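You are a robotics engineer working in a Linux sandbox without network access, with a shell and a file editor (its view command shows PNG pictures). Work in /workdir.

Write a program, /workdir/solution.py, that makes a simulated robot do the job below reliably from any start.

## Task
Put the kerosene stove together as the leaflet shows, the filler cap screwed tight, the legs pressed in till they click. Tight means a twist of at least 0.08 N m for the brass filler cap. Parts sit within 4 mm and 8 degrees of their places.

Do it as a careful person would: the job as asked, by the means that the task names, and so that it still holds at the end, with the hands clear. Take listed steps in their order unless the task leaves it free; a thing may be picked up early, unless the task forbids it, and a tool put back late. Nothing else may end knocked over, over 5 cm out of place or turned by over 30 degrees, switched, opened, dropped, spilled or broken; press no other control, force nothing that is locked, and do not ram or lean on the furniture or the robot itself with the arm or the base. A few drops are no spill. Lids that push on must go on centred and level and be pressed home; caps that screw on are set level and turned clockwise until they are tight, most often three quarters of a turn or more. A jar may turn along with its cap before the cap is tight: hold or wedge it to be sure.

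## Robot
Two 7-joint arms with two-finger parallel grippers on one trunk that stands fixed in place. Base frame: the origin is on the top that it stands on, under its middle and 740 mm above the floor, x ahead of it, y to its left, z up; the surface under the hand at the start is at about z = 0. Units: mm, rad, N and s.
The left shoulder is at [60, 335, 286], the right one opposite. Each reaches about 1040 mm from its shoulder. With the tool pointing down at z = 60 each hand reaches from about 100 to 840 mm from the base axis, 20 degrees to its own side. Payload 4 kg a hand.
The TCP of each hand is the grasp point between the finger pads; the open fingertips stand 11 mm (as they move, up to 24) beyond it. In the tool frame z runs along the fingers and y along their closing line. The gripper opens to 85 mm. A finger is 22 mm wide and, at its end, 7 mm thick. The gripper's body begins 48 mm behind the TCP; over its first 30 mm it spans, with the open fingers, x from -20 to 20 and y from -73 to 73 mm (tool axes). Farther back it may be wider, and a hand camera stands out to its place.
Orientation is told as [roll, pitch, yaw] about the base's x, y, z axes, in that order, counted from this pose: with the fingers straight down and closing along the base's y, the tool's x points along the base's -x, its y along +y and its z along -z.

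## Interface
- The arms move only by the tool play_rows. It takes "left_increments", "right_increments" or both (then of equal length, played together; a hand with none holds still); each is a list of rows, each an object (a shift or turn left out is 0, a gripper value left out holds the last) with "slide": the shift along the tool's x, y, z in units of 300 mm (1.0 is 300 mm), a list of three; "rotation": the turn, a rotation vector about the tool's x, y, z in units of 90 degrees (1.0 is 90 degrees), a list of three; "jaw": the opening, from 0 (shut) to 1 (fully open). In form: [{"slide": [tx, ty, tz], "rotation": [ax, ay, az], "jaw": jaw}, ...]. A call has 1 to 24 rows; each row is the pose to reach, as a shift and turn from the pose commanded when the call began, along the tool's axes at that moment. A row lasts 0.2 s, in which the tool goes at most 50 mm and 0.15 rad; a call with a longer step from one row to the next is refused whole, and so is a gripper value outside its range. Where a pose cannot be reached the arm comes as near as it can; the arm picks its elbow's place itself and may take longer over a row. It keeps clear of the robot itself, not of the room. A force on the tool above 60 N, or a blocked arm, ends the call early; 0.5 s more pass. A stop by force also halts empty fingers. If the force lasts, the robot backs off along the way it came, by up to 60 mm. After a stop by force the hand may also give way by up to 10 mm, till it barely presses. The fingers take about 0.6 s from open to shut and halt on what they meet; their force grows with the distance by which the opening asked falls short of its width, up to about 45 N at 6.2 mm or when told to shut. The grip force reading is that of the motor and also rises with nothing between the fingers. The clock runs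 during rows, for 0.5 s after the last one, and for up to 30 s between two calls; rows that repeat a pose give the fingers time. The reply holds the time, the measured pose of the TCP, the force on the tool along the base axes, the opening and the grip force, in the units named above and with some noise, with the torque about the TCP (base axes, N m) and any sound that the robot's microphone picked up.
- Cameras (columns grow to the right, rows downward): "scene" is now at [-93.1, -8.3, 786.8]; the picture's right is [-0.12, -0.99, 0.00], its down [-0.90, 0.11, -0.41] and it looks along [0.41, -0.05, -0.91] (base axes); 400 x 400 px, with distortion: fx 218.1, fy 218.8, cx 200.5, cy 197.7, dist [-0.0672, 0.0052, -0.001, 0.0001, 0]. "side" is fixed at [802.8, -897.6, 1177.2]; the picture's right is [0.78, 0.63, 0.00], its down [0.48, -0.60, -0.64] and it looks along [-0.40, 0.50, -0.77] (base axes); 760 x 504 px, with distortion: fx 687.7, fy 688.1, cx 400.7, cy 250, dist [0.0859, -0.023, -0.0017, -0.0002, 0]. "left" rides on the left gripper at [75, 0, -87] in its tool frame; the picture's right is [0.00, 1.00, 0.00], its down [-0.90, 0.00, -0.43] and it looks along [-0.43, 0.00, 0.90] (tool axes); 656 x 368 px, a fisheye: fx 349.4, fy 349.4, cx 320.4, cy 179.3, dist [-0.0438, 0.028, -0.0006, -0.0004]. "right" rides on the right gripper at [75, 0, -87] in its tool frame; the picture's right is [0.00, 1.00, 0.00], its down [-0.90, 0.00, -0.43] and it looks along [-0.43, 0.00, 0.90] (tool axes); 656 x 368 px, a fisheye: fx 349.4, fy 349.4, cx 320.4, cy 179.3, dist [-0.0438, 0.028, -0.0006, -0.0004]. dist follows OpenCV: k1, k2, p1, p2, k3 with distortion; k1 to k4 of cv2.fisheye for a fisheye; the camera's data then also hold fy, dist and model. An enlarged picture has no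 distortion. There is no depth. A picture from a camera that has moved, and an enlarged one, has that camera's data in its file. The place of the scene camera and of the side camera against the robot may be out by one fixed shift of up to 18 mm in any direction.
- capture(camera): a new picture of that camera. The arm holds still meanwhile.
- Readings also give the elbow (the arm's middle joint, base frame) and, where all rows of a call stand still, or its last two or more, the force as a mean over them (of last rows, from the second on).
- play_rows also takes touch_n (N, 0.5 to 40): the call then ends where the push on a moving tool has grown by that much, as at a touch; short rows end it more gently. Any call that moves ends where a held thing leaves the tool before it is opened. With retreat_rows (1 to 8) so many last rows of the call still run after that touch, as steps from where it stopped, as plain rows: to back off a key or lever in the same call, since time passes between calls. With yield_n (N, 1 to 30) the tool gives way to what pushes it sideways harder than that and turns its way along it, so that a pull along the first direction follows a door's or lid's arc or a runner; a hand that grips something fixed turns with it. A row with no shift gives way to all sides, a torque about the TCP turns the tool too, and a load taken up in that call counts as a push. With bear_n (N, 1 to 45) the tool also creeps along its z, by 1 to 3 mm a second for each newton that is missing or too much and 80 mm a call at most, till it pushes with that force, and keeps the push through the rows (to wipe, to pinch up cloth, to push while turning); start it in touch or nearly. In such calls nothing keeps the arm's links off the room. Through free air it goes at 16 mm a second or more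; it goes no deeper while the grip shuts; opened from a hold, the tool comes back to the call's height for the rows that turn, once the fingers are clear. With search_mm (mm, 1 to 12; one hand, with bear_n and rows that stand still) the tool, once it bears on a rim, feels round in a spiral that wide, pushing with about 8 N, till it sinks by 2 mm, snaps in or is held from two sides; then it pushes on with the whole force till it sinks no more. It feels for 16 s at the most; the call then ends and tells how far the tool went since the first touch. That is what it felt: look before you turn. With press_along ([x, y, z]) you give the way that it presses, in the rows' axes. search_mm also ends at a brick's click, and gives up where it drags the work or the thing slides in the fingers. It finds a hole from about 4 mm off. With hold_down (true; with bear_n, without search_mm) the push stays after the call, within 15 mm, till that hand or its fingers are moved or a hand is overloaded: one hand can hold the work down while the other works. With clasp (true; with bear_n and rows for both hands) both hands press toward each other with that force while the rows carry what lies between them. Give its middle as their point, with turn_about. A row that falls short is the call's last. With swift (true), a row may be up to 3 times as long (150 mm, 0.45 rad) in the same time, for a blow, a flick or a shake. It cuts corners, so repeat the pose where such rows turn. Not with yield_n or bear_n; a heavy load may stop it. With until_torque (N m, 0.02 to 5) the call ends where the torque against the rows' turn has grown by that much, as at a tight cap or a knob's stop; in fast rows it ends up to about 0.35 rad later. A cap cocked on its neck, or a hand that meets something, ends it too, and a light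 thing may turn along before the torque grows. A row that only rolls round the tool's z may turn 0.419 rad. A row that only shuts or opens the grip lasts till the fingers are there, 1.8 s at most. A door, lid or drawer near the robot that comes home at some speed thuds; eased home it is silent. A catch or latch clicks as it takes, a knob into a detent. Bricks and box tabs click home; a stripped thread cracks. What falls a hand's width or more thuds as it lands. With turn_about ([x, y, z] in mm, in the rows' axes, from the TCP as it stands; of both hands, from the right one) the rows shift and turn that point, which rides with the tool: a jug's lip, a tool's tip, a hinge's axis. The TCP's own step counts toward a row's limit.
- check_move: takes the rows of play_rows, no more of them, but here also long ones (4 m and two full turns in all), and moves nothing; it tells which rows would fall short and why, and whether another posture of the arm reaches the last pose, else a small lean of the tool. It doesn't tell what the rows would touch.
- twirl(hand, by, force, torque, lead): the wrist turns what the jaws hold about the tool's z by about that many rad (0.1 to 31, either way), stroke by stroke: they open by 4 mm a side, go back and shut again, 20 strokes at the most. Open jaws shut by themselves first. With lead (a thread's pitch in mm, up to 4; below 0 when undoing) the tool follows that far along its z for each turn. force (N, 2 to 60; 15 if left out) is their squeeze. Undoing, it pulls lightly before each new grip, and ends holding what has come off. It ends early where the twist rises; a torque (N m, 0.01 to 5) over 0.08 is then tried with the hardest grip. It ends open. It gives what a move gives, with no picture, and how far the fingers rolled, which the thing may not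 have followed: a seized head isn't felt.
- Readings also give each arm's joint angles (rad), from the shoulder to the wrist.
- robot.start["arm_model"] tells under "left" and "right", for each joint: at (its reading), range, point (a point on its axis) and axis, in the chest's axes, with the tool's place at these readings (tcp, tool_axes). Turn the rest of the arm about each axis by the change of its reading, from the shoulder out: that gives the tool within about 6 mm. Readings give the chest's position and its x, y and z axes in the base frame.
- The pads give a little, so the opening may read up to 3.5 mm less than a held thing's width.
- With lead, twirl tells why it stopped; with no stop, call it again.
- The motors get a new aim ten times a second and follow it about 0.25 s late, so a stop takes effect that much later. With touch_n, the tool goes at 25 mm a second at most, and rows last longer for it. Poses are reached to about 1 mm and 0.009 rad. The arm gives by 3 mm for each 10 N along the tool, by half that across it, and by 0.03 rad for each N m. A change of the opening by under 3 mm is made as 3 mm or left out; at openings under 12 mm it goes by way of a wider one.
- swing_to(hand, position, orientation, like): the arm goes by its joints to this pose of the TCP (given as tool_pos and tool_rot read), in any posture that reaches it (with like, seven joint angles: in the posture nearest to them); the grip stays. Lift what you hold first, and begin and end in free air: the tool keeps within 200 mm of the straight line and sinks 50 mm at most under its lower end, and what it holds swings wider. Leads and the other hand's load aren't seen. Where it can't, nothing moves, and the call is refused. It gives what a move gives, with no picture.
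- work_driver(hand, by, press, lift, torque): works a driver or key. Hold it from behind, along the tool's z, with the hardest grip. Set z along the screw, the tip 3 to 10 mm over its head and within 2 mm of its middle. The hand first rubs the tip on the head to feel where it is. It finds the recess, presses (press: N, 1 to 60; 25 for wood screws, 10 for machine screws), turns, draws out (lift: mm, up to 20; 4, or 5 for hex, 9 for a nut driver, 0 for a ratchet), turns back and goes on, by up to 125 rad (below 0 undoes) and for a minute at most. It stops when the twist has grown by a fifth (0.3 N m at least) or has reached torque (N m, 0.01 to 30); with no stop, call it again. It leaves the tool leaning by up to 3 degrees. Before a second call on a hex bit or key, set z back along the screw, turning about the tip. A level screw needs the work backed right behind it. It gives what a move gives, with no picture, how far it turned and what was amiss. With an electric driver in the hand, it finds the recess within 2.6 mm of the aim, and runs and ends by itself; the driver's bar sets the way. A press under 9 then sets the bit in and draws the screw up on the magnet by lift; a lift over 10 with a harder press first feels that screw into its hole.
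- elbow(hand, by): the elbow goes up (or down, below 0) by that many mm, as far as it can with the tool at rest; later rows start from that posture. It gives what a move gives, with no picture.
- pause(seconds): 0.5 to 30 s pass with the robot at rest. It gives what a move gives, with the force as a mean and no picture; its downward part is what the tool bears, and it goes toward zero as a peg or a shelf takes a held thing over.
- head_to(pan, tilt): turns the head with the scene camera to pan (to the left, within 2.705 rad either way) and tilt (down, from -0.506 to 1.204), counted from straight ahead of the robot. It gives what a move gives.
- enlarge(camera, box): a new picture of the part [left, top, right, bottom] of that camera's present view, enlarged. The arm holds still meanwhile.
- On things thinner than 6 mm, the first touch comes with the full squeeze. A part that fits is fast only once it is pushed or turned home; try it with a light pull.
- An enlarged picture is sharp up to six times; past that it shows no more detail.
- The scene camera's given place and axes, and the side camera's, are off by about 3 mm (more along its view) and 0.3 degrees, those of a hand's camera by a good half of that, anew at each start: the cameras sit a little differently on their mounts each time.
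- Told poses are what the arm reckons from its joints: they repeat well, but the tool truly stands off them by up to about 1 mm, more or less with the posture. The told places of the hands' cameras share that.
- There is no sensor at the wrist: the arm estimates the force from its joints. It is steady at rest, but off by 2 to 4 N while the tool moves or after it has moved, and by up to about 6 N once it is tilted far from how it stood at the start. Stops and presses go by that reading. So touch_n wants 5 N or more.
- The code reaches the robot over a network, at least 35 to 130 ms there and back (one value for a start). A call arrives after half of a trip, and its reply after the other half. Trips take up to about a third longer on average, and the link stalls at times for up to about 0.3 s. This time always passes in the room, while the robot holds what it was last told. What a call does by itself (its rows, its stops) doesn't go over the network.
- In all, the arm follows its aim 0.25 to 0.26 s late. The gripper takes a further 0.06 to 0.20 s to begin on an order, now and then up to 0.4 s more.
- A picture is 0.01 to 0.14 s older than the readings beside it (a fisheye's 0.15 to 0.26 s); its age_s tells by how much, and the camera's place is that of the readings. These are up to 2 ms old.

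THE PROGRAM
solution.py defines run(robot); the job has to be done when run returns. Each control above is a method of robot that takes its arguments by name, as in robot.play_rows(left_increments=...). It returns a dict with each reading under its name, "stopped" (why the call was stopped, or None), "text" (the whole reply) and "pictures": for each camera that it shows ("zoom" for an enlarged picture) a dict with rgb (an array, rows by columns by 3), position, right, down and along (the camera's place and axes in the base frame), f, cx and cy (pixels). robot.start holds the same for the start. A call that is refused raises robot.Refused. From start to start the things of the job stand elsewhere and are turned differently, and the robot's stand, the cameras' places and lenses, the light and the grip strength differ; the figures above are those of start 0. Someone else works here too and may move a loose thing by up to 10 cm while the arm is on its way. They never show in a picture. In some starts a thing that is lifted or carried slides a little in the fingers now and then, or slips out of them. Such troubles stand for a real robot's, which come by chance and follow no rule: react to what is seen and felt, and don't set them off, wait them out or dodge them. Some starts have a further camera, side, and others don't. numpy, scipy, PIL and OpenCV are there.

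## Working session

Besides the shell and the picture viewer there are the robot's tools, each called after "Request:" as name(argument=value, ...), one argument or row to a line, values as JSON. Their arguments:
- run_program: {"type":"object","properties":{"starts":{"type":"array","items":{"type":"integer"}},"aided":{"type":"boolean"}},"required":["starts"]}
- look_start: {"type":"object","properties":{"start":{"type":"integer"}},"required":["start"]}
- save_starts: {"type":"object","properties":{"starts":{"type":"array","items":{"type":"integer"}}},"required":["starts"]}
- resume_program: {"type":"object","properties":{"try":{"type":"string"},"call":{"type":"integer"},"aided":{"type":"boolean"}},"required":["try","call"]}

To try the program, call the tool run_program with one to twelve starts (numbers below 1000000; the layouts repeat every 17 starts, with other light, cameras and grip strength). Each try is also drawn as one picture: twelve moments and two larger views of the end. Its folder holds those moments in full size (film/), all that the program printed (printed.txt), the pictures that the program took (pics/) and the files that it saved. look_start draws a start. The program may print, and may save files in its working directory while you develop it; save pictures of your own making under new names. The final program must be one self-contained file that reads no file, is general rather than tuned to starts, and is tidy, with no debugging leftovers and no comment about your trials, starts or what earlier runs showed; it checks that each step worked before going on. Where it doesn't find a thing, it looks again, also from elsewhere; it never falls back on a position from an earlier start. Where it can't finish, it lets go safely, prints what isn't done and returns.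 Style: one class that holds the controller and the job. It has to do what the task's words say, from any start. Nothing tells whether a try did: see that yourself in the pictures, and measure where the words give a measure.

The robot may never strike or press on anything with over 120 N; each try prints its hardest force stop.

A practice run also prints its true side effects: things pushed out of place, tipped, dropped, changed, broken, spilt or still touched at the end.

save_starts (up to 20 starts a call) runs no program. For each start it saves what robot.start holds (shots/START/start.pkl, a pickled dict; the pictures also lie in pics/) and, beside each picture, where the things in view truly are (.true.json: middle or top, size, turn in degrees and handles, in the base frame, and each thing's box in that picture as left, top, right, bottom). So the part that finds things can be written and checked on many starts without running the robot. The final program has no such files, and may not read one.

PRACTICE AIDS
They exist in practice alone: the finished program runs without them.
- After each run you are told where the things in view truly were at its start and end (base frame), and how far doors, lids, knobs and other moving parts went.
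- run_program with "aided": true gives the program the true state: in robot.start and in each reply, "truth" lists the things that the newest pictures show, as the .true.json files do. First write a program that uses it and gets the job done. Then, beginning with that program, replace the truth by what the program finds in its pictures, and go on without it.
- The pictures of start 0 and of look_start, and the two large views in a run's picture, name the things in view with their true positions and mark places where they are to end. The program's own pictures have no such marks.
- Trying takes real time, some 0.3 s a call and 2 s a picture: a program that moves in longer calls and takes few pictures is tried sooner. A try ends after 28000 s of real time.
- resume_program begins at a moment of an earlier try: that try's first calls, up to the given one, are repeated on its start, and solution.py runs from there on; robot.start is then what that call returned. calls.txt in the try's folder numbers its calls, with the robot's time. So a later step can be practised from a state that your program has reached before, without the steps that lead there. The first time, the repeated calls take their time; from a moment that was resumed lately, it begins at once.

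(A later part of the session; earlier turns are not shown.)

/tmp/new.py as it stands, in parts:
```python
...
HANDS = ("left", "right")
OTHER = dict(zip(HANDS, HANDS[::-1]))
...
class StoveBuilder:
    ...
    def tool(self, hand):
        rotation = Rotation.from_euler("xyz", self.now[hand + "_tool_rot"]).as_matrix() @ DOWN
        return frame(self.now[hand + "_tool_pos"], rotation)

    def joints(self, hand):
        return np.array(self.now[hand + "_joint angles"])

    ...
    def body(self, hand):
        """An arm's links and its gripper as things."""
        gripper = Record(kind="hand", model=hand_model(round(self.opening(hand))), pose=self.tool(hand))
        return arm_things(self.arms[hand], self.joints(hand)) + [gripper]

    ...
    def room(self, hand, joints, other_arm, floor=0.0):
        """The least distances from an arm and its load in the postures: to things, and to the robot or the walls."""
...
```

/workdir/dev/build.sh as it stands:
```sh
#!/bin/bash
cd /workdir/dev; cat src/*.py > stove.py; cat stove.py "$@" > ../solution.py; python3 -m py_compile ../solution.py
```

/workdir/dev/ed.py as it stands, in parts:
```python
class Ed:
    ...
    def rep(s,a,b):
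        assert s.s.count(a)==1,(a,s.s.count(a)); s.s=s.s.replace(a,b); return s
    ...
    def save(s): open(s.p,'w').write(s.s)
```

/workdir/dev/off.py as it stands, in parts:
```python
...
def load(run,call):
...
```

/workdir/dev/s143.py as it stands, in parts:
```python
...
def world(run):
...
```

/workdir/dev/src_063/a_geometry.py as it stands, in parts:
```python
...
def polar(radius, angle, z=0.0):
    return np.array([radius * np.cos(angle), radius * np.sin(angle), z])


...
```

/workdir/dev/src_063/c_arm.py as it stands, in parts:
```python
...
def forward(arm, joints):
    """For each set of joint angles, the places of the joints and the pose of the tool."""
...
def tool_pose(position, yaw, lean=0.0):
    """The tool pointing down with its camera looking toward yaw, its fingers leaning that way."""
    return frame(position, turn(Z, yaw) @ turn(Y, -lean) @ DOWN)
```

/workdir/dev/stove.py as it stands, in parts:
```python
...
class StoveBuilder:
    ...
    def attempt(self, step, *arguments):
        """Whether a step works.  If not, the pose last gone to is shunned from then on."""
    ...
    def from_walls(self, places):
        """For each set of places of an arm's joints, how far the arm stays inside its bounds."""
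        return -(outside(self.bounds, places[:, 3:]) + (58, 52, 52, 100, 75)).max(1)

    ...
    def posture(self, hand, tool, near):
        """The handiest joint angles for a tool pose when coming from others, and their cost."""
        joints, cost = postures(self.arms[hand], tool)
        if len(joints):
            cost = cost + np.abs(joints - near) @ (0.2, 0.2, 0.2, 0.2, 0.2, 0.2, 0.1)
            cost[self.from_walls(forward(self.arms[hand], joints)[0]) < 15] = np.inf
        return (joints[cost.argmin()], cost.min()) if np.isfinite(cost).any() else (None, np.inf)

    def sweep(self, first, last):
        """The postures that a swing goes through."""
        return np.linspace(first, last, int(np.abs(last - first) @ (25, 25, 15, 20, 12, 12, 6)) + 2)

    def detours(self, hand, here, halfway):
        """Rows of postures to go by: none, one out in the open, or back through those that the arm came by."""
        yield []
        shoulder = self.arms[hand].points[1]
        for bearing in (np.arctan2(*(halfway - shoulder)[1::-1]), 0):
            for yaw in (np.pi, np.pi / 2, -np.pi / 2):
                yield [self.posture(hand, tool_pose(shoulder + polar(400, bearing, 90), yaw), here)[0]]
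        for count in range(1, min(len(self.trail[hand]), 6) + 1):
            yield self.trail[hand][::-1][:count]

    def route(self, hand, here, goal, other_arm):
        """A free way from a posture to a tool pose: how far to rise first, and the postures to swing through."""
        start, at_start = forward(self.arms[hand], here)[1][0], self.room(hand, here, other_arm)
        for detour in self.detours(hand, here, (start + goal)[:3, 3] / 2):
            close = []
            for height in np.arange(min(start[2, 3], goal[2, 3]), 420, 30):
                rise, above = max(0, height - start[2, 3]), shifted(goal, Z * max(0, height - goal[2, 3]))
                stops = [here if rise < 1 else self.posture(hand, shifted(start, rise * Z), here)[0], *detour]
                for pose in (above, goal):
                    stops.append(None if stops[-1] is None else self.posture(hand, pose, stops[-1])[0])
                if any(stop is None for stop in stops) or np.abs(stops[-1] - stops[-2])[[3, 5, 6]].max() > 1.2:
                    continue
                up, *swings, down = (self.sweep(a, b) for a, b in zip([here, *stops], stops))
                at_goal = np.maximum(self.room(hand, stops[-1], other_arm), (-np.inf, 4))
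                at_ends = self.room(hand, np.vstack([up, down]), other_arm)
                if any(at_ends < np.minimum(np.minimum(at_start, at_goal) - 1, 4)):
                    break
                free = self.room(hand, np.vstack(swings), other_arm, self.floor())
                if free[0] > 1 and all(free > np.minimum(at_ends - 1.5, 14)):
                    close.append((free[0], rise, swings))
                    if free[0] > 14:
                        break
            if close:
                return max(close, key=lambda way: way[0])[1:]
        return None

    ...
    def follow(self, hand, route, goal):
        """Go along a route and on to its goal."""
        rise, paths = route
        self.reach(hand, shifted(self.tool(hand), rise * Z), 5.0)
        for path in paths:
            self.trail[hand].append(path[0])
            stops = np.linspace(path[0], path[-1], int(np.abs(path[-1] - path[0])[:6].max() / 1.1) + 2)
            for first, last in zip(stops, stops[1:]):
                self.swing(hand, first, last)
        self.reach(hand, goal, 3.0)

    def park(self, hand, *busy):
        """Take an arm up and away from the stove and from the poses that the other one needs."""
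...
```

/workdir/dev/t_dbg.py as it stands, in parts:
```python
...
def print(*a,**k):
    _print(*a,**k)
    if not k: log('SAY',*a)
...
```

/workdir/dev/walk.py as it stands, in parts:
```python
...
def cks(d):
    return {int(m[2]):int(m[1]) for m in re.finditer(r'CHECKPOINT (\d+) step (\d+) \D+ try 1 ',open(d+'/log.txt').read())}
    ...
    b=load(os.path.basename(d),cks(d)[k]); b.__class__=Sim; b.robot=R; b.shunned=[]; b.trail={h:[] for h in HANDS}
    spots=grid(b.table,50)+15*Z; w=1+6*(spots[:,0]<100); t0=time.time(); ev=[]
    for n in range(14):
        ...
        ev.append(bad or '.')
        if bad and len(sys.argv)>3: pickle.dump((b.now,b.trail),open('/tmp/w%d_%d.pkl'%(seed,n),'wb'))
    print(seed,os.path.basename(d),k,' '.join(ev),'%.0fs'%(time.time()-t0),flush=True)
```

```bash
cd /workdir/dev; grep -n "swing_to" ../runs/060_start143/calls.txt | tail -14 | cut -c1-420; cat ../runs/060_start143/printed.txt | uniq -c | head -30
```

```text
527:527 1591.5 s swing_to
528:528 1608.9 s swing_to
529:529 1624.0 s swing_to
530:530 1640.1 s swing_to
531:531 1655.2 s swing_to
532:532 1671.7 s swing_to
533:533 1687.2 s swing_to
534:534 1703.0 s swing_to
535:535 1719.3 s swing_to
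536:536 1734.7 s swing_to
537:537 1751.0 s swing_to
538:538 1767.1 s swing_to
539:539 1784.5 s swing_to
540:540 1802.2 s swing_to
      1 the cap is not where it was
      1 the left hand has no free way
      1 the right hand has no free way
      1 the right arm cannot get out of the way
      1 the left arm cannot get out of the way
      1 the right arm cannot get out of the way
      1 the left arm cannot get out of the way
      1 the right arm cannot get out of the way
      1 the left arm cannot get out of the way
      1 a place cannot be looked at
      1 the right arm cannot get out of the way
      1 the left arm cannot get out of the way
      1 the right arm cannot get out of the way
      1 the left arm cannot get out of the way
      1 the right arm cannot get out of the way
      1 the left arm cannot get out of the way
      1 the right arm cannot get out of the way
      1 a place cannot be looked at
      1 the right arm cannot get out of the way
      1 the left arm cannot get out of the way
      1 the right arm cannot get out of the way
      1 the left arm cannot get out of the way
      1 the right arm cannot get out of the way
      1 the left arm cannot get out of the way
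      1 a place cannot be looked at
      2 the right arm cannot get out of the way
      1 the left arm cannot get out of the way
      1 the right arm cannot get out of the way
      1 the left arm cannot get out of the way
      1 the right arm cannot get out of the way
```

```bash
cd /workdir/dev; cat off.py; cat > walk2.py <<'E'
import sys
sys.argv=[sys.argv[0],'/tmp/new.py','[1]','x']
src=open('walk.py').read().replace("if bad and len(sys.argv)>3: pickle.dump((b.now,b.trail),open('/tmp/w%d_%d.pkl'%(seed,n),'wb'))","if bad: print(out.getvalue()); break")
exec(src)
for h in HANDS:
    print(h,b.joints(h),b.tool(h)[:3,3],b.room(h,b.joints(h),b.body(OTHER[h])))
    print(np.array(b.trail[h]))
pickle.dump((b.now,b.trail,os.path.basename(d),cks(d)[k]),open('/tmp/w1.pkl','wb'))
E
OMP_NUM_THREADS=1 timeout 500 python3 walk2.py
```

```text
"""offline: load a checkpoint with the readings of the last view"""
import sys,pickle,glob,time,re
sys.path.insert(0,'/workdir/dev')
from stove import *
import stove
np.set_printoptions(precision=2,suppress=True,linewidth=200)
class Un(pickle.Unpickler):
    def persistent_load(s,k): return MODELS[k]
def upgrade(b):
    if not hasattr(b,'trail'):
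        b.trail={h:[] for h in HANDS}; b.phantoms=[]
        for t in b.things+[m for s in b.lost for m in s.members]: t.missed_at=middle(t)
def load(run,call):
    d=sorted(glob.glob('/workdir/runs/%s*'%run))[0]
    b=StoveBuilder.__new__(StoveBuilder); vars(b).update(Un(open(d+'/ck%04d.pkl'%call,'rb')).load())
    b.dir=d; b.pillars={h:arm_things(a,np.zeros(7))[:2] for h,a in b.arms.items()}; b.bounds=elbow_room(b.table)
    vars(b).pop("floor",0)
    for t in b.things+[m for s in b.lost for m in s.members]: t.relaid=getattr(t,"relaid",0); t.doubts=getattr(t,"doubts",0); t.origin=getattr(t,"origin",t.pose)
    upgrade(b)
    if not hasattr(b,'now'): b.now=pickle.load(open(d+'/v%03d.pkl'%b.n,'rb'))['now']
    return b
def view(b,n):
    v=Record(**pickle.load(open(b.dir+'/v%03d.pkl'%n,'rb'))); v.rgb=cv2.imdecode(v.png,1); v.cache={}
    old=b.now; b.now=v.now; v.robot=[MAST,*b.body(HANDS[v.hand=='left']),*[b.body(v.hand)[k] for k in (0,1,4)]]; b.now=old
    return v
def overlay(v,thing,others=(),scale=2,col=(255,255,0),img=None):
    if img is None: img=cv2.resize(np.clip((v.rgb/255.)**0.6*255,0,255).astype(np.uint8)[...,::-1],None,fx=scale,fy=scale,interpolation=cv2.INTER_CUBIC)
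    pts,_=visible_outline(v,thing,list(others),4)
    for u in project(v,carried(thing.pose,pts)): cv2.circle(img,(int(round((u[0]+.5)*scale-.5)),int(round((u[1]+.5)*scale-.5))),1,col,-1)
    return img
def truth(v,name,near):
    return min((t for t in v.now['truth'] if name in t['name']),key=lambda t:np.linalg.norm(np.array(t['centre'])-near))
the right arm cannot get out of the way
the right arm cannot get out of the way

1 034_start31 7 . . . . . . . R 45s
left [-0.05 -0.2  -0.    1.89 -0.02  1.1   0.05] [395.71 339.8  369.98] [60. 60.]
[[-0.51  0.07  0.04  1.52 -0.    1.56 -0.24]
 [-0.76 -0.26  0.    1.93  0.11  1.14 -0.32]
 [-0.8  -0.35  0.    1.99  0.25  1.26 -0.82]]
right [ 2.32 -0.01 -0.    1.7  -0.    1.45  1.35] [-148.81 -105.2   360.  ] [60.  23.2]
[[ 0.71  0.53 -0.02  1.74 -0.28  0.99 -1.09]
 [ 1.15  0.18  0.    1.62 -0.2   1.62  2.54]
 [-0.02  0.21 -0.    1.4   0.    1.53  0.02]
 [ 2.01 -0.13 -0.    2.39 -0.    0.89  0.09]]
```

```bash
cd /workdir/dev; cat > w1.py <<'E'
from off import *
now,trail,run,call=pickle.load(open('/tmp/w1.pkl','rb'))
b=load(run,call); b.now=now; b.trail=trail
h='right'; other=b.body('left'); qs=[b.joints(h)]+trail[h][::-1]
for a,c in zip(qs,qs[1:3]):
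    print('--')
    for q in b.sweep(a,c)[::4]: print(q,forward(b.arms[h],q)[1][0][:3,3],b.room(h,q,other),b.from_walls(forward(b.arms[h],q)[0]))
E
OMP_NUM_THREADS=1 python3 w1.py; grep -n "MAST" src/*.py | head -3; grep -n "def elbow_room" -A16 src/*.py; grep -n "def postures" -A45 src/c_arm.py
```

```text
--
[ 2.32 -0.01 -0.    1.7  -0.    1.45  1.35] [-148.81 -105.2   360.  ] [60.  23.2] [69.31]
[ 2.28 -0.03 -0.    1.77 -0.    1.39  1.22] [-136.51 -104.7   341.89] [60.   22.54] [81.62]
[ 2.25 -0.04 -0.    1.84 -0.    1.34  1.09] [-123.73 -105.54  323.91] [60.  23.4] [94.42]
[ 2.22 -0.05 -0.    1.91 -0.    1.28  0.96] [-110.58 -107.77  306.11] [60.   25.65] [107.58]
[ 2.19 -0.06 -0.    1.98 -0.    1.22  0.83] [ -97.17 -111.42  288.54] [60.   25.74] [121.01]
[ 2.16 -0.07 -0.    2.05 -0.    1.16  0.7 ] [ -83.62 -116.5   271.27] [60.   16.51] [134.59]
[ 2.13 -0.09 -0.    2.12 -0.    1.11  0.57] [ -70.05 -123.03  254.36] [60.   23.21] [148.2]
[ 2.1  -0.1  -0.    2.19 -0.    1.05  0.44] [ -56.56 -130.99  237.85] [60.   34.37] [161.73]
[ 2.06 -0.11 -0.    2.26 -0.    0.99  0.31] [ -43.27 -140.39  221.81] [60.   42.55] [175.07]
[ 2.03 -0.12 -0.    2.33 -0.    0.93  0.18] [ -30.31 -151.19  206.28] [60.   34.69] [188.08]
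--
[ 2.01 -0.13 -0.    2.39 -0.    0.89  0.09] [ -20.87 -160.2   195.  ] [60.  36.1] [197.57]
[ 1.92 -0.12 -0.    2.34 -0.    0.92  0.08] [  -8.88 -141.87  203.12] [60.   14.65] [209.45]
[ 1.82 -0.1  -0.    2.3  -0.    0.95  0.08] [   5.9  -124.59  211.3 ] [60.  -1.6] [224.13]
[ 1.73 -0.09 -0.    2.25 -0.    0.98  0.08] [  23.35 -108.75  219.55] [60.   -0.35] [236.06]
[ 1.64 -0.07 -0.    2.21 -0.    1.01  0.07] [ 43.32 -94.69 227.84] [60.   10.74] [236.14]
[ 1.54 -0.06 -0.    2.16 -0.    1.04  0.07] [ 65.58 -82.76 236.19] [60.   41.62] [237.37]
[ 1.45 -0.04 -0.    2.12 -0.    1.07  0.07] [ 89.89 -73.25 244.57] [60. 60.] [239.67]
[ 1.36 -0.02 -0.    2.07 -0.    1.1   0.06] [115.95 -66.45 252.98] [60. 60.] [242.94]
[ 1.26 -0.01 -0.    2.03 -0.    1.12  0.06] [143.44 -62.6  261.41] [60. 60.] [247.09]
[ 1.17  0.01 -0.    1.98 -0.    1.15  0.06] [172.   -61.89 269.86] [60. 60.] [252.]
[ 1.08  0.02 -0.    1.94 -0.    1.18  0.05] [201.27 -64.48 278.32] [60. 60.] [257.51]
[ 0.98  0.04 -0.    1.89 -0.    1.21  0.05] [230.84 -70.49 286.78] [60. 60.] [263.49]
[ 0.89  0.05 -0.    1.85 -0.    1.24  0.05] [260.31 -79.97 295.24] [60. 60.] [269.78]
[ 0.8   0.07 -0.    1.8  -0.    1.27  0.04] [289.25 -92.94 303.68] [60. 60.] [276.22]
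[ 0.71  0.08 -0.    1.75 -0.    1.3   0.04] [ 317.26 -109.36  312.1 ] [60. 60.] [282.64]
[ 0.61  0.1  -0.    1.71 -0.    1.33  0.04] [ 343.91 -129.14  320.49] [60. 60.] [288.86]
[ 0.52  0.12 -0.    1.66 -0.    1.36  0.03] [ 368.81 -152.15  328.85] [60. 60.] [294.73]
[ 0.43  0.13 -0.    1.62 -0.    1.39  0.03] [ 391.57 -178.2   337.16] [60. 60.] [300.07]
[ 0.33  0.15 -0.    1.57 -0.    1.42  0.03] [ 411.82 -207.07  345.42] [60. 60.] [304.73]
[ 0.24  0.16 -0.    1.53 -0.    1.45  0.03] [ 429.23 -238.49  353.62] [60. 60.] [308.55]
[ 0.15  0.18 -0.    1.48 -0.    1.48  0.02] [ 443.5  -272.13  361.75] [60. 60.] [311.4]
[ 0.05  0.19 -0.    1.44 -0.    1.51  0.02] [ 454.36 -307.66  369.81] [60. 60.] [310.87]
src/a_geometry.py:350:MAST = Record(kind="mast", pose=frame(), model=shape(
src/b_vision2.py:171:            if gap(carried(thing.pose, model.core), [MAST, *known]) > -2:
src/e_class.py:125:        return [MAST, *self.standing(*but), *(pillar[0] for pillar in self.pillars.values())]
src/b_vision2.py:141:def elbow_room(table):
src/b_vision2.py-142-    """The area over which the arms may move: the table and a rim, but for its corners, which walls may come near."""
src/b_vision2.py-143-    corners = []
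src/b_vision2.py-144-    for before, corner, after in zip(np.roll(table, 1, 0), table, np.roll(table, -1, 0)):
src/b_vision2.py-145-        coming, going = unit(corner - before), unit(after - corner)
src/b_vision2.py-146-        corners += [corner - 200 * going - 290 * coming, corner, corner + 200 * coming + 290 * going]
src/b_vision2.py-147-    return np.array(corners)
src/b_vision2.py-148-
src/b_vision2.py-149-
src/b_vision2.py-150-def camera_pose(picture):
src/b_vision2.py-151-    axes = np.stack([picture["right"], picture["down"], picture["along"]], 1)
src/b_vision2.py-152-    return frame(picture["position"], Rotation.from_matrix(axes).as_matrix())
src/b_vision2.py-153-
src/b_vision2.py-154-
src/b_vision2.py-155-def search(sought, views, known, area, guesses=()):
src/b_vision2.py-156-    """The places in an area of the table where the views may show a thing, the likeliest first, with their merits."""
src/b_vision2.py-157-    model, found, poses = sought.model, [], list(guesses)
26:def postures(arm, tool):
27-    """Joint angles that reach a tool pose, and for each set how awkward it is."""
28-    upper, fore, wrist = np.diff(arm.points[[1, 3, 5, 7], 2])
29-    aim = tool[:3, 3] - wrist * tool[:3, 2] - arm.points[1]
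30-    if not 240 < np.linalg.norm(aim) < upper + fore - 6:
31-        return np.zeros((0, 7)), np.zeros(0)
32-    swivel, flip, fold = (grid.ravel() for grid in np.meshgrid(np.arange(-60, 61, 15) * DEG, (1, -1), (1, -1)))
33-    aim = np.tile(aim, (len(swivel), 1))
34-    for _ in range(3):
35-        span = np.linalg.norm(aim, axis=1, keepdims=True)
36-        line, span = aim / span, np.clip(span, upper - fore + 1, upper + fore - 0.01)
37-        up = Z - line * line[:, 2:]
38-        up /= np.linalg.norm(up, axis=1, keepdims=True)
39-        out = np.cos(swivel)[:, None] * up + np.sin(swivel)[:, None] * np.cross(line, up)
40-        along = (upper ** 2 - fore ** 2 + span ** 2) / (2 * span)
41-        elbow = along * line + np.sqrt(upper ** 2 - along ** 2) * out
42-        q1 = np.arctan2(flip * elbow[:, 1], flip * elbow[:, 0])
43-        q2 = flip * np.arccos(np.clip(elbow[:, 2] / upper, -1, 1))
44-        shoulder = turn(Z, q1) @ turn(Y, q2)
45-        forearm = np.einsum("nji,nj->ni", shoulder, line * span - elbow) / fore
46-        q3, q4 = np.arctan2(forearm[:, 1], forearm[:, 0]), np.arccos(np.clip(forearm[:, 2], -1, 1))
47-        rest = np.swapaxes(shoulder @ turn(Z, q3) @ turn(Y, q4), 1, 2) @ tool[:3, :3] @ arm.tool.T
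48-        q5, q6 = np.arctan2(fold * rest[:, 1, 2], fold * rest[:, 0, 2]), fold * np.arccos(np.clip(rest[:, 2, 2], -1, 1))
49-        q7 = np.arctan2(fold * rest[:, 2, 1], -fold * rest[:, 2, 0])
50-        joints = np.stack([q1, q2, q3, q4, q5, q6, q7], 1) * arm.axes.sum(1)
51-        miss = tool[:3, 3] - forward(arm, joints)[1][:, :3, 3]
52-        aim = aim + miss
53-    room = np.minimum(joints - arm.limits[:, 0], arm.limits[:, 1] - joints).min(1)
54-    awkward = 2 * swivel ** 2 + 3 * np.maximum(0.4 - room, 0) + 0.4 * (np.abs(q3) + np.abs(q5)) + (fold < 0)
55-    good = (np.linalg.norm(miss, axis=1) < 2) & (room > 0.06)
56-    return joints[good], awkward[good]
57-
58-
59-def arm_balls(places):
60-    """The centres and radii of balls that cover an arm, from the places of its joints."""
61-    links = [(places[:, 0] * (1, 1, 0), places[:, 1], 6), (places[:, 1], places[:, 3], 8),
62-             (places[:, 3], places[:, 5], 7), (places[:, 5], places[:, 6], 4)]
63-    centres = np.concatenate([np.linspace(a, b, count, axis=1) for a, b, count in links], 1)
64-    return centres, np.repeat([52.0, 58.0, 52.0, 46.0], [count for _, _, count in links])
65-
66-
67-def arm_things(arm, joints):
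68-    """An arm's links as things that stand in the way."""
69-    places = forward(arm, joints)[0][0]
70-    ends = [places[0] * (1, 1, 0), *places[[1, 3, 5, 6]]]
71-    return [Record(kind="arm", model=model, pose=frame(a, Rotation.align_vectors([b - a], [Z])[0].as_matrix()))
```

```bash
cd /workdir/dev; sed -n 345,358p src/a_geometry.py; sed -n 1,25p src/c_arm.py; grep -n "def tool_pose" -A6 src/*.py; python3 - <<'E'
from off import *
now,trail,run,call=pickle.load(open('/tmp/w1.pkl','rb'))
b=load(run,call); a=b.arms['right']; print(a.limits,a.points)
for r in (140,170,200):
  for z in (60,90):
    for dy in (np.pi,np.pi/2):
      q,c=b.posture('right',tool_pose(a.points[1]+polar(r,1.75,z),1.75+dy),np.array([1.75,0,0,2,0,1,0]))
      print(r,z,dy,q,c, None if q is None else b.room('right',q,b.pillars['left']))
E
```

```text
            ("wide tube", "tank", frame(TRAY_FLOOR * Z), 8)]
         + [("leg", "tank", frame(seat), 12) for seat in LEG_SEATS]
         + [("ring", "leg", frame(176 * Z), 12)]
         + [("rest", "ring", pocket, 9) for pocket in POCKETS])

MAST = Record(kind="mast", pose=frame(), model=shape(
    [tube(0, 52, 0, 85), box((-115, 75), 30, (85, 125)),
     solid([(-22, 105), (22, 105), (-128, 800), (-172, 800)], half=22)]))

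HAND_BODY = [box((-42, 42), 21, (-100, -48), yaw=np.pi / 2), tube(0, 39, -200, -100),
             box((-56, -31), 18, (-120, -82)), box((37, 100), 15, (-125, -80)), box((30, 81), 46, (-168, -135))]

LINKS = [shape([tube(0, radius, -30, length + 40)])
         for radius, length in ((50, 286), (54, 421), (50, 314), (45, 150))]


# ---------------------------------------------------------------- arm kinematics

def arm_geometry(model, chest):
    """An arm's joints with all its readings at zero."""
    points, axes = np.array(model["point"] + [model["tcp"]]), np.array(model["axis"])
    tool = np.array(model["tool_axes"]).T
    for joint in reversed(range(7)):
        back = turn(axes[joint], -model["at"][joint])
        points[joint + 1:] = (points[joint + 1:] - points[joint]) @ back.T + points[joint]
        axes[joint + 1:], tool = axes[joint + 1:] @ back.T, back @ tool
    return Record(points=points + chest, axes=axes.round(), tool=tool.round(), limits=np.array(model["range"]))


def forward(arm, joints):
    """For each set of joint angles, the places of the joints and the pose of the tool."""
    joints = np.atleast_2d(joints)
    rotation, places = np.eye(3), [np.tile(arm.points[0], (len(joints), 1))]
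    for joint in range(7):
        rotation = rotation @ turn(arm.axes[joint], joints[:, joint])
        places.append(places[-1] + rotation @ (arm.points[joint + 1] - arm.points[joint]))
    return np.stack(places, 1), frame(places[-1], rotation @ arm.tool)


src/c_arm.py:75:def tool_pose(position, yaw, lean=0.0):
src/c_arm.py-76-    """The tool pointing down with its camera looking toward yaw, its fingers leaning that way."""
src/c_arm.py-77-    return frame(position, turn(Z, yaw) @ turn(Y, -lean) @ DOWN)
[[-3.05  3.05]
 [-2.2   2.2 ]
 [-3.05  3.05]
 [ 0.03  2.53]
 [-3.05  3.05]
 [-2.04  2.04]
 [-3.05  3.05]] [[  60.1  -329.9   157.5 ]
 [  60.12 -335.32  285.8 ]
 [  60.05 -341.69  496.19]
 [  60.07 -335.29  706.61]
 [  60.09 -328.95  915.06]
 [  60.07 -328.82 1021.  ]
 [  60.06 -328.64 1188.4 ]
 [  59.99 -328.62 1330.5 ]]
140 60 3.141592653589793 [ 1.75 -0.44  0.    2.05  0.    1.54  0.  ] 0.20543780172526369 [60. 60.]
140 60 1.5707963267948966 [ 1.75 -0.44  0.    2.05  0.    1.54 -1.57] 0.3619012061756612 [60.   56.25]
140 90 3.141592653589793 [ 1.75 -0.44 -0.    1.95 -0.    1.63  0.  ] 0.22467257204021115 [60. 60.]
140 90 1.5707963267948966 [ 1.75 -0.44 -0.    1.95 -0.    1.63 -1.57] 0.3811589831521511 [60. 60.]
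170 60 3.141592653589793 [ 1.75 -0.36 -0.    2.01 -0.    1.49  0.  ] 0.1735610491971615 [60. 60.]
170 60 1.5707963267948966 [ 1.75 -0.36 -0.    2.01 -0.    1.49 -1.57] 0.33012872465671367 [60. 60.]
170 90 3.141592653589793 [ 1.75 -0.36  0.    1.91  0.    1.59  0.  ] 0.20856584430380914 [60. 60.]
170 90 1.5707963267948966 [ 1.75 -0.36  0.    1.91  0.    1.59 -1.57] 0.3651602778513137 [60. 60.]
200 60 3.141592653589793 [ 1.75 -0.28  0.    1.96  0.    1.46  0.  ] 0.15661403390649595 [60.   41.68]
200 60 1.5707963267948966 [ 1.75 -0.28 -0.    1.96 -0.    1.46 -1.57] 0.31328428917863016 [60.   56.49]
200 90 3.141592653589793 [ 1.75 -0.29 -0.    1.87 -0.    1.56  0.  ] 0.19557114920565702 [60.   46.02]
200 90 1.5707963267948966 [ 1.75 -0.29  0.    1.87  0.    1.56 -1.57] 0.3522417277305204 [60. 60.]
```

```bash
cd /workdir/dev; cat > e13.py <<'E'
from ed import Ed
Ed('e_class.py').rep('''    def detours(self, hand, here, halfway):
        """Rows of postures to go by: none, one out in the open, or back through those that the arm came by."""
        yield []
        shoulder = self.arms[hand].points[1]
        for bearing in (np.arctan2(*(halfway - shoulder)[1::-1]), 0):
            for yaw in (np.pi, np.pi / 2, -np.pi / 2):
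                yield [self.posture(hand, tool_pose(shoulder + polar(400, bearing, 90), yaw), here)[0]]
        for count in range(1, min(len(self.trail[hand]), 6) + 1):
            yield self.trail[hand][::-1][:count]
''','''    def detours(self, hand, here, start, goal):
        """Rows of postures to go by: none, one out in the open, two with the arm drawn in, or those it came by."""
        shoulder = self.arms[hand].points[1]
        first, halfway, last = (np.arctan2(*(place - shoulder)[1::-1]) for place in (start, (start + goal) / 2, goal))

        def stop(radius, bearing, yaw):
            return self.posture(hand, tool_pose(shoulder + polar(radius, bearing, 90), yaw), here)[0]

        yield []
        for bearing in (halfway, 0):
            for yaw in (np.pi, np.pi / 2, -np.pi / 2):
                yield [stop(400, bearing, yaw)]
        yield [stop(170, bearing, bearing + np.pi) for bearing in (first, last)]
        for count in range(1, min(len(self.trail[hand]), 4) + 1):
            yield self.trail[hand][::-1][:count]
''').rep('self.detours(hand, here, (start + goal)[:3, 3] / 2)','self.detours(hand, here, start[:3, 3], goal[:3, 3])').rep('''            self.trail[hand].append(path[0])
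''','''            self.trail[hand] += [path[0], path[-1]]
''').save()
E
python3 e13.py; cat src/*.py > /tmp/new.py; cp /tmp/new.py stove.py
cat > w2.py <<'E'
from off import *
now,trail,run,call=pickle.load(open('/tmp/w1.pkl','rb'))
b=load(run,call); b.now=now; b.trail={h:[] for h in HANDS}
b.follow=lambda *a: print('FOLLOW',a[0],a[1][0],[p[-1] for p in a[1][1]],a[2][:3,3])
t=time.time(); b.park('right'); print(time.time()-t)
from s143 import world
b=world('062'); b.follow=lambda *a: print('FOLLOW',a[0],a[1][0],[p[-1] for p in a[1][1]],a[2][:3,3])
print(b.joints('right'),b.tool('right')[:3,3])
t=time.time(); b.attempt(b.park,'right'); print(time.time()-t)
b=world('061'); b.follow=lambda *a: print('FOLLOW',a[0],a[1][0],[p[-1] for p in a[1][1]],a[2][:3,3])
for h in HANDS:
    print(b.joints(h),b.tool(h)[:3,3])
    t=time.time(); b.attempt(b.park,h,b.tool(OTHER[h])); print(time.time()-t)
E
OMP_NUM_THREADS=1 python3 w2.py
```

```text
FOLLOW right 0 [array([ 2.32, -0.36, -0.  ,  1.91, -0.  ,  1.59, -0.01]), array([-0.3 , -0.35, -0.  ,  1.91, -0.  ,  1.58,  0.04]), array([-0.29, -0.13,  0.  ,  1.71,  0.  ,  1.56,  1.07])] [ 311.26 -402.62  390.8 ]
0.8305332660675049
[ 2.49 -0.06 -0.14  1.77  0.29  1.61 -2.12] [ -98.3 -141.9  370.3]
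the right arm cannot get out of the way
7.817296266555786
[ 0.17  0.03 -0.27  1.69 -0.28  1.63  2.19] [259.2 141.8 369.8]
FOLLOW left 0 [array([-0.8 ,  0.07,  0.  ,  1.52, -0.  ,  1.55,  2.37])] [300.49 575.47 390.8 ]
0.463787317276001
[ 1.65  0.87 -0.03  1.49  0.8   1.25  0.76] [220.3 153.6 113.3]
FOLLOW right 0 [array([ 1.24, -0.36, -0.  ,  1.91, -0.  ,  1.59,  0.02]), array([-0.56, -0.34, -0.  ,  1.9 , -0.  ,  1.58,  0.03]), array([-0.54,  0.07, -0.  ,  1.52, -0.  ,  1.55,  0.54])] [ 354.58 -505.68  390.8 ]
3.3182320594787598
```

```bash
cd /workdir/dev; cat > w3.py <<'E'
from s143 import *
b=world('062'); h='right'; here=b.joints(h); other=b.body('left'); print(b.table); print(b.joints('left'),b.tool('left')[:3,3])
for q7 in (0,here[6]):
    print('--')
    for q in b.sweep(here,np.array([2.4,-0.36,0,1.91,0,1.59,q7]))[::3]: print(q,forward(b.arms[h],q)[1][0][:3,3],b.room(h,q,other),b.from_walls(forward(b.arms[h],q)[0]))
for q7 in (-3,-2,-1,0,1,2,3):
    print(q7,b.room(h,b.sweep(np.array([2.5,-0.36,0,1.91,0,1.59,q7]),np.array([0,-0.36,0,1.91,0,1.59,q7])),other))
E
OMP_NUM_THREADS=1 python3 w3.py
```

```text
[[-119.73 -668.35]
 [ 741.42 -674.91]
 [ 750.95  575.57]
 [-110.2   582.13]]
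[ 1.2   0.54  0.    1.97  0.    0.64 -1.2 ] [205.5 -44.2  86. ]
--
[ 2.49 -0.06 -0.14  1.77  0.29  1.61 -2.12] [ -97.64 -142.04  369.96] [60. 60.] [73.73]
[ 2.48 -0.09 -0.13  1.78  0.26  1.61 -1.92] [ -92.44 -148.98  370.79] [60. 60.] [83.94]
[ 2.47 -0.11 -0.11  1.8   0.24  1.61 -1.73] [ -87.67 -156.02  371.52] [60.   54.56] [92.05]
[ 2.46 -0.14 -0.1   1.81  0.21  1.61 -1.53] [ -83.31 -163.15  372.18] [60.   51.44] [99.95]
[ 2.45 -0.17 -0.09  1.82  0.18  1.6  -1.33] [ -79.38 -170.33  372.77] [60.   51.41] [107.63]
[ 2.45 -0.2  -0.07  1.84  0.15  1.6  -1.13] [ -75.87 -177.57  373.33] [60.   54.66] [115.08]
[ 2.44 -0.23 -0.06  1.85  0.13  1.6  -0.93] [ -72.77 -184.84  373.86] [60. 60.] [122.3]
[ 2.43 -0.26 -0.05  1.86  0.1   1.6  -0.73] [ -70.09 -192.12  374.38] [60. 60.] [129.3]
[ 2.42 -0.28 -0.04  1.88  0.07  1.6  -0.53] [ -67.8  -199.4   374.93] [60. 60.] [136.05]
[ 2.41 -0.31 -0.02  1.89  0.05  1.59 -0.33] [ -65.91 -206.67  375.5 ] [60. 60.] [142.57]
[ 2.41 -0.34 -0.01  1.9   0.02  1.59 -0.13] [ -64.4  -213.92  376.13] [60. 60.] [148.86]
--
[ 2.49 -0.06 -0.14  1.77  0.29  1.61 -2.12] [ -97.64 -142.04  369.96] [60. 60.] [73.73]
[ 2.47 -0.11 -0.12  1.79  0.24  1.61 -2.12] [ -89.12 -153.79  371.3 ] [60. 60.] [89.51]
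[ 2.46 -0.15 -0.1   1.82  0.2   1.61 -2.12] [ -81.79 -165.79  372.41] [60. 60.] [102.8]
[ 2.45 -0.2  -0.07  1.84  0.15  1.6  -2.12] [ -75.65 -177.95  373.36] [60. 60.] [115.47]
[ 2.43 -0.25 -0.05  1.86  0.11  1.6  -2.12] [ -70.69 -190.2   374.25] [60. 60.] [127.48]
[ 2.42 -0.3  -0.03  1.88  0.06  1.59 -2.12] [ -66.89 -202.45  375.17] [60. 60.] [138.83]
[ 2.4  -0.34 -0.01  1.9   0.02  1.59 -2.12] [ -64.19 -214.65  376.21] [60. 60.] [149.51]
-3 [60.   52.57]
-2 [60.   37.44]
-1 [60.   33.69]
0 [60.   15.47]
1 [60.   37.94]
2 [60.   31.71]
3 [60.  54.4]
```

```bash
cd /workdir/dev; cat > w3.py <<'E'
from s143 import *
b=world('062'); h='right'; here=b.joints(h); other=b.body('left')
goal=tool_pose(b.arms[h].points[1]+polar(260,-0.5,105),np.pi)
for d in b.detours(h,here,b.tool(h)[:3,3],goal[:3,3]): print(d)
d=list(b.detours(h,here,b.tool(h)[:3,3],goal[:3,3]))[-1]
qs=[here,*d,b.posture(h,goal,d[-1])[0]]
for a,c in zip(qs,qs[1:]):
    print('--')
    for q in b.sweep(a,c)[::4]: print(q,forward(b.arms[h],q)[1][0][:3,3],b.room(h,q,other),b.room(h,q,b.pillars['left']),b.from_walls(forward(b.arms[h],q)[0]))
E
OMP_NUM_THREADS=1 python3 w3.py
```

```text
[]
[array([ 0.77,  0.2 , -0.  ,  1.42, -0.  ,  1.53, -0.77])]
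[array([ 0.77,  0.2 ,  0.  ,  1.42, -0.  ,  1.53, -2.34])]
[array([ 0.77,  0.2 , -0.  ,  1.42,  0.  ,  1.53,  0.8 ])]
[array([-0.02,  0.21, -0.  ,  1.4 , -0.  ,  1.53,  0.02])]
[array([-0.02,  0.21,  0.  ,  1.4 , -0.  ,  1.53, -1.55])]
[array([-0.02,  0.21,  0.  ,  1.4 , -0.  ,  1.53,  1.59])]
[array([ 2.27, -0.36, -0.  ,  1.91, -0.  ,  1.59, -0.01]), array([-0.53, -0.34, -0.  ,  1.9 , -0.  ,  1.58,  0.03])]
--
[ 2.49 -0.06 -0.14  1.77  0.29  1.61 -2.12] [ -97.64 -142.04  369.96] [60. 60.] [60. 60.] [73.73]
[ 2.46 -0.09 -0.12  1.79  0.26  1.61 -1.88] [ -88.57 -148.32  370.88] [60.   57.78] [60.   57.78] [88.18]
[ 2.44 -0.13 -0.11  1.8   0.22  1.61 -1.64] [ -80.36 -154.94  371.67] [60.   49.42] [60.   49.42] [100.3]
[ 2.41 -0.16 -0.09  1.82  0.19  1.6  -1.4 ] [ -73.01 -161.86  372.34] [60.   45.42] [60.   45.42] [111.95]
[ 2.39 -0.2  -0.08  1.84  0.16  1.6  -1.16] [ -66.54 -169.    372.94] [60.   45.79] [60.   45.79] [123.1]
[ 2.36 -0.23 -0.06  1.85  0.12  1.6  -0.92] [ -60.95 -176.3   373.5 ] [60.   50.62] [60.   50.62] [133.74]
[ 2.34 -0.27 -0.04  1.87  0.09  1.6  -0.68] [ -56.21 -183.7   374.05] [60.   56.59] [60.   56.59] [143.84]
[ 2.31 -0.3  -0.03  1.88  0.06  1.59 -0.43] [ -52.32 -191.13  374.62] [60. 60.] [60. 60.] [153.4]
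[ 2.29 -0.33 -0.01  1.9   0.02  1.59 -0.19] [ -49.25 -198.55  375.26] [60. 60.] [60. 60.] [162.39]
--
[ 2.27 -0.36 -0.    1.91 -0.    1.59 -0.01] [ -47.47 -204.07  375.8 ] [60. 60.] [60. 60.] [168.76]
[ 2.11 -0.36 -0.    1.91 -0.    1.59 -0.01] [ -26.79 -188.59  375.8 ] [60. 60.] [60. 60.] [189.33]
[ 1.96 -0.36 -0.    1.91 -0.    1.59 -0.01] [  -3.89 -176.47  375.81] [60. 54.] [60. 54.] [212.13]
[ 1.8  -0.36 -0.    1.91 -0.    1.59 -0.  ] [  20.66 -168.04  375.81] [60.   57.09] [60.   57.09] [227.97]
[ 1.65 -0.36 -0.    1.91 -0.    1.59 -0.  ] [  46.28 -163.51  375.81] [60. 60.] [60. 60.] [211.78]
[ 1.49 -0.36 -0.    1.91 -0.    1.59  0.  ] [  72.35 -163.01  375.81] [60.   57.74] [60. 60.] [193.02]
[ 1.33 -0.35 -0.    1.91 -0.    1.59  0.  ] [  98.24 -166.56  375.81] [60.   29.31] [60. 60.] [176.09]
[ 1.18 -0.35 -0.    1.91 -0.    1.59  0.01] [ 123.32 -174.11  375.81] [60.   13.53] [60. 60.] [161.78]
[ 1.02 -0.35 -0.    1.91 -0.    1.59  0.01] [ 146.98 -185.49  375.81] [60.   21.22] [60. 60.] [150.4]
[ 0.87 -0.35 -0.    1.91 -0.    1.59  0.01] [ 168.64 -200.43  375.81] [60.   42.86] [60. 60.] [142.23]
[ 0.71 -0.35 -0.    1.91 -0.    1.58  0.01] [ 187.76 -218.59  375.81] [60. 60.] [60. 60.] [137.44]
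[ 0.56 -0.35 -0.    1.91 -0.    1.58  0.02] [ 203.86 -239.54  375.81] [60. 60.] [60. 60.] [136.13]
[ 0.4  -0.35 -0.    1.91 -0.    1.58  0.02] [ 216.55 -262.8   375.81] [60. 60.] [60. 60.] [138.31]
[ 0.24 -0.35 -0.    1.91 -0.    1.58  0.02] [ 225.5  -287.79  375.81] [60. 60.] [60. 60.] [143.91]
[ 0.09 -0.35 -0.    1.91 -0.    1.58  0.02] [ 230.47 -313.93  375.81] [60. 60.] [60. 60.] [152.79]
[-0.07 -0.35 -0.    1.91 -0.    1.58  0.03] [ 231.32 -340.58  375.81] [60. 60.] [60. 60.] [164.7]
[-0.22 -0.35 -0.    1.9  -0.    1.58  0.03] [ 228.02 -367.1   375.81] [60. 60.] [60. 60.] [178.89]
[-0.38 -0.34 -0.    1.9  -0.    1.58  0.03] [ 220.63 -392.84  375.8 ] [60. 60.] [60. 60.] [184.84]
[-0.53 -0.34 -0.    1.9  -0.    1.58  0.03] [ 209.32 -417.18  375.8 ] [60. 60.] [60. 60.] [194.]
--
[-0.53 -0.34 -0.    1.9  -0.    1.58  0.03] [ 209.32 -417.18  375.8 ] [60. 60.] [60. 60.] [194.]
[-0.53 -0.28 -0.    1.84 -0.    1.58  0.18] [ 233.06 -430.39  382.52] [60. 60.] [60. 60.] [217.28]
[-0.53 -0.21 -0.    1.78 -0.    1.57  0.34] [ 257.35 -443.69  387.38] [60. 60.] [60. 60.] [238.11]
[-0.52 -0.14 -0.    1.72 -0.    1.56  0.49] [ 282.06 -457.01  390.36] [60. 60.] [60. 60.] [250.07]
```

```bash
cd /workdir/dev; cat > e14.py <<'E'
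from ed import Ed
Ed('e_class.py').rep('stop(170, bearing','stop(150, bearing').rep('''        for path in paths:
            self.trail[hand] += [path[0], path[-1]]
''','''        self.trail[hand] += [paths[0][0], *(path[-1] for path in paths)]
        for path in paths:
''').save()
E
python3 e14.py; cat src/*.py > /tmp/new.py; cp /tmp/new.py stove.py; OMP_NUM_THREADS=1 python3 w2.py
sed 's/min(len(self.trail\[hand\]), 4) + 1/1/' /tmp/new.py > /tmp/notrail.py; diff /tmp/new.py /tmp/notrail.py
sed -i 's/w=1+6\*(spots\[:,0\]<100)/w=1+12*(spots[:,0]<60)/' walk.py
(OMP_NUM_THREADS=1 timeout 540 python3 walk.py /tmp/notrail.py "range(100,140)" > /tmp/w_old.txt 2>&1 &) ; OMP_NUM_THREADS=1 timeout 540 python3 walk.py /tmp/new.py "range(100,140)" > /tmp/w_new.txt 2>&1; sleep 2; tail -n 40 /tmp/w_old.txt /tmp/w_new.txt
```

```text
FOLLOW right 0 [array([ 2.32, -0.41, -0.  ,  1.94, -0.  ,  1.61, -0.02]), array([-0.3 , -0.4 , -0.  ,  1.93, -0.  ,  1.61,  0.04]), array([-0.29, -0.13,  0.  ,  1.71,  0.  ,  1.56,  1.07])] [ 311.26 -402.62  390.8 ]
0.7008640766143799
[ 2.49 -0.06 -0.14  1.77  0.29  1.61 -2.12] [ -98.3 -141.9  370.3]
FOLLOW right 0 [array([ 2.27, -0.41, -0.  ,  1.94, -0.  ,  1.61, -0.01]), array([-0.56, -0.39, -0.  ,  1.93, -0.  ,  1.61,  0.04]), array([-0.55, -0.12, -0.  ,  1.7 , -0.  ,  1.56, -1.81])] [ 285.29 -465.68  390.8 ]
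0.8259592056274414
[ 0.17  0.03 -0.27  1.69 -0.28  1.63  2.19] [259.2 141.8 369.8]
FOLLOW left 0 [array([-0.8 ,  0.07,  0.  ,  1.52, -0.  ,  1.55,  2.37])] [300.49 575.47 390.8 ]
0.354217529296875
[ 1.65  0.87 -0.03  1.49  0.8   1.25  0.76] [220.3 153.6 113.3]
the right arm cannot get out of the way
43.44409990310669
1274c1274
<         for count in range(1, min(len(self.trail[hand]), 4) + 1):
---
>         for count in range(1, 1):
Still running in the background as job /tmp/bash_jobs.1000/6e56344dbbe5 (pid 16963).
```

```bash
tail -n 60 /tmp/w_old.txt /tmp/w_new.txt
```

```text
==> /tmp/w_old.txt <==
100 034_start35 16 . . . . . . . . . . . . . . 12s
101 034_start36 7 . . . . . . . . . . . . . . 23s
102 034_start37 7 . . . . . . . . . . . R R R 30s
103 034_start38 13 . . . . . . . . . . . . . . 14s
104 036_start42 13 . . . . . . . . . . . . . . 11s
105 036_start45 7 . . . . . . . . . . . . . . 27s
106 036_start57 13 . . . . . . . . . . . . . . 20s
107 036_start59 0 . . . . . . . . . . . . . . 14s
108 036_start60 0 . . . . . . . . . . . . . . 21s
109 036_start61 13 . . . . . . . . . . . . . . 14s
110 036_start62 13 . . . . . . . . . . . . . . 12s
111 036_start64 7 . . . . . . . . . . . . . . 11s
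112 034_start29 0 . . . . . . . . . . . . . . 11s
113 034_start31 7 . . . . . . . . . . . . . . 12s
114 034_start33 0 . . . . . . . . . . . . . . 12s
115 034_start34 13 . . . . . . . . . . . . . . 17s
116 034_start35 0 . . . . . . . . . . . . . . 14s
117 034_start36 0 . . . . . . . . . . . . . . 11s
118 034_start37 7 . . . . . . . . . . . . . . 91s
119 034_start38 7 . . . . . . . . . . . . . . 17s
120 036_start42 7 . . . . . . . . . . . . . . 25s
121 036_start45 7 . . . . . . . . . . . . . . 24s
122 036_start57 16 . . . . . . . . . . . . . . 19s
123 036_start59 0 . . . . . . . . . . . . . . 22s
124 036_start60 16 . . . . . . . . . . . . . . 12s
125 036_start61 7 . . . . . . . . . . . . . . 20s
126 036_start62 7 . . . . . . . . . . . . . . 14s

==> /tmp/w_new.txt <==
100 034_start35 16 . . . . . . . . . . . . . . 12s
101 034_start36 7 . . . . . . . . . . . . . . 23s
102 034_start37 7 . . . . . . . . . . . . . . 12s
103 034_start38 13 . . . . . . . . . . . . . . 11s
104 036_start42 13 . . . . . . . . . . . . . . 11s
105 036_start45 7 . . . . . . . . . . . . . . 28s
106 036_start57 13 . . . . . . . . . . . . . . 19s
107 036_start59 0 . . . . . . . . . . . . . . 14s
108 036_start60 0 . . . . . . . . . . . . . . 21s
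109 036_start61 13 . . . . . . . . . . . . . . 16s
110 036_start62 13 . . . . . . . . . . . . . . 12s
111 036_start64 7 . . . . . . . . . . . . . . 10s
112 034_start29 0 . . . . . . . . . . . . . . 12s
113 034_start31 7 . . . . . . . . . . . . . . 13s
114 034_start33 0 . . . . . . . . . . . . . . 11s
115 034_start34 13 . . . . . . . . . . . . . . 17s
116 034_start35 0 . . . . . . . . . . . . . . 15s
117 034_start36 0 . . . . . . . . . . . . . . 11s
118 034_start37 7 . . . . . . . . . . . . . . 33s
119 034_start38 7 . . . . . . . . . . . . . . 18s
120 036_start42 7 . . . . . . . . . . . . . . 26s
121 036_start45 7 . . . . . . . . . . . . . . 24s
122 036_start57 16 . . . . . . . . . . . . . . 18s
123 036_start59 0 . . . . . . . . . . . . . . 21s
124 036_start60 16 . . . . . . . . . . . . . . 12s
125 036_start61 7 . . . . . . . . . . . . . . 19s
126 036_start62 7 . . . . . . . . . . . . . . 14s
127 036_start64 13 . . . . . . . . . . . . . . 17s
128 034_start29 13 . . . . . . . . . . . . . . 13s
129 034_start31 13 . . . . . . . . . . . . . . 14s
130 034_start33 13 . . . . . . . . . . . . . . 22s
131 034_start34 7 . . . . . . . . . . . . . . 17s
```

```bash
cd /workdir/dev; ./build.sh; awk 'length>120' ../solution.py; python3 unused.py | grep -v nodoc; grep -n -i -E "debug|trial|pickle|open\(|truth|earlier run|TODO|imwrite|np\.save" ../solution.py; grep -n "print(" ../solution.py; grep -n "#" ../solution.py | head -80; sed -n 1,40p ../solution.py
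```

```text
attrs never read {'favoured'}
1141:            print(trouble)
2285:        print("Not done: " + ", ".join(left) if left else "The stove is together.")
21:SURE = 0.2  # the merit from which a thing counts as found
22:FINEST = 0.22  # mm to a pixel; the models are no truer than that
23:PATIENCE = 1800  # seconds after which a step is not tried anew
26:# ---------------------------------------------------------------- poses
82:# ---------------------------------------------------------------- shapes
283:# ---------------------------------------------------------------- the stove and the robot
291:# The wicks and the legs come standing in the holes of wooden blocks.
334:# The tilts about y, in degrees, at which a part can come to rest on the table, the handiest first.
341:# The leaflet's steps: the part, what takes it, its place there, and how deep it goes in.
431:# ---------------------------------------------------------------- pictures
600:# ---------------------------------------------------------------- finding things
913:# ---------------------------------------------------------------- arm kinematics
990:# ---------------------------------------------------------------- grips
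1047:for slim_grip in GRIPS["wick"] + GRIPS["leg"]:  # the camera cannot tell how far a part has slid that it sees end on
1097:# ---------------------------------------------------------------- the job
1120:    # ------------------------------------------------------------ readings and moves
1206:    # ------------------------------------------------------------ paths
1373:    # ------------------------------------------------------------ looking
1447:    # ------------------------------------------------------------ finding things
1644:    # ------------------------------------------------------------ choosing a grip
1822:    # ------------------------------------------------------------ taking and putting
2089:    # ------------------------------------------------------------ the steps
"""Put the kerosene stove together as its leaflet shows.

The parts are found by fitting models of their shapes to the pictures of the hand cameras.
Grasps and paths are planned against the same models.  Units are mm, rad and N.
"""
from functools import lru_cache
from itertools import islice
from types import SimpleNamespace as Record

import cv2
import numpy as np
from scipy.ndimage import map_coordinates, uniform_filter
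from scipy.spatial import cKDTree
from scipy.spatial.transform import Rotation

X, Y, Z = np.eye(3)
DOWN = np.diag([-1.0, 1.0, -1.0])
HANDS = ("left", "right")
OTHER = dict(zip(HANDS, HANDS[::-1]))
DEG = np.pi / 180
SURE = 0.2  # the merit from which a thing counts as found
FINEST = 0.22  # mm to a pixel; the models are no truer than that
PATIENCE = 1800  # seconds after which a step is not tried anew


# ---------------------------------------------------------------- poses

def turn(axis, angle):
    """The rotation about an axis by an angle, or one for each of many angles."""
    angle = np.asarray(angle, float)
    matrices = Rotation.from_rotvec(angle.reshape(-1, 1) * axis).as_matrix()
    return matrices.reshape(angle.shape + (3, 3))


def frame(position=(0, 0, 0), rotation=np.eye(3)):
    """A pose as a 4 x 4 matrix, or a stack of them."""
    position, rotation = np.asarray(position, float), np.asarray(rotation, float)
    pose = np.zeros(np.broadcast_shapes(position.shape[:-1], rotation.shape[:-2]) + (4, 4))
    pose[..., :3, :3], pose[..., :3, 3], pose[..., 3, 3] = rotation, position, 1
    return pose
```

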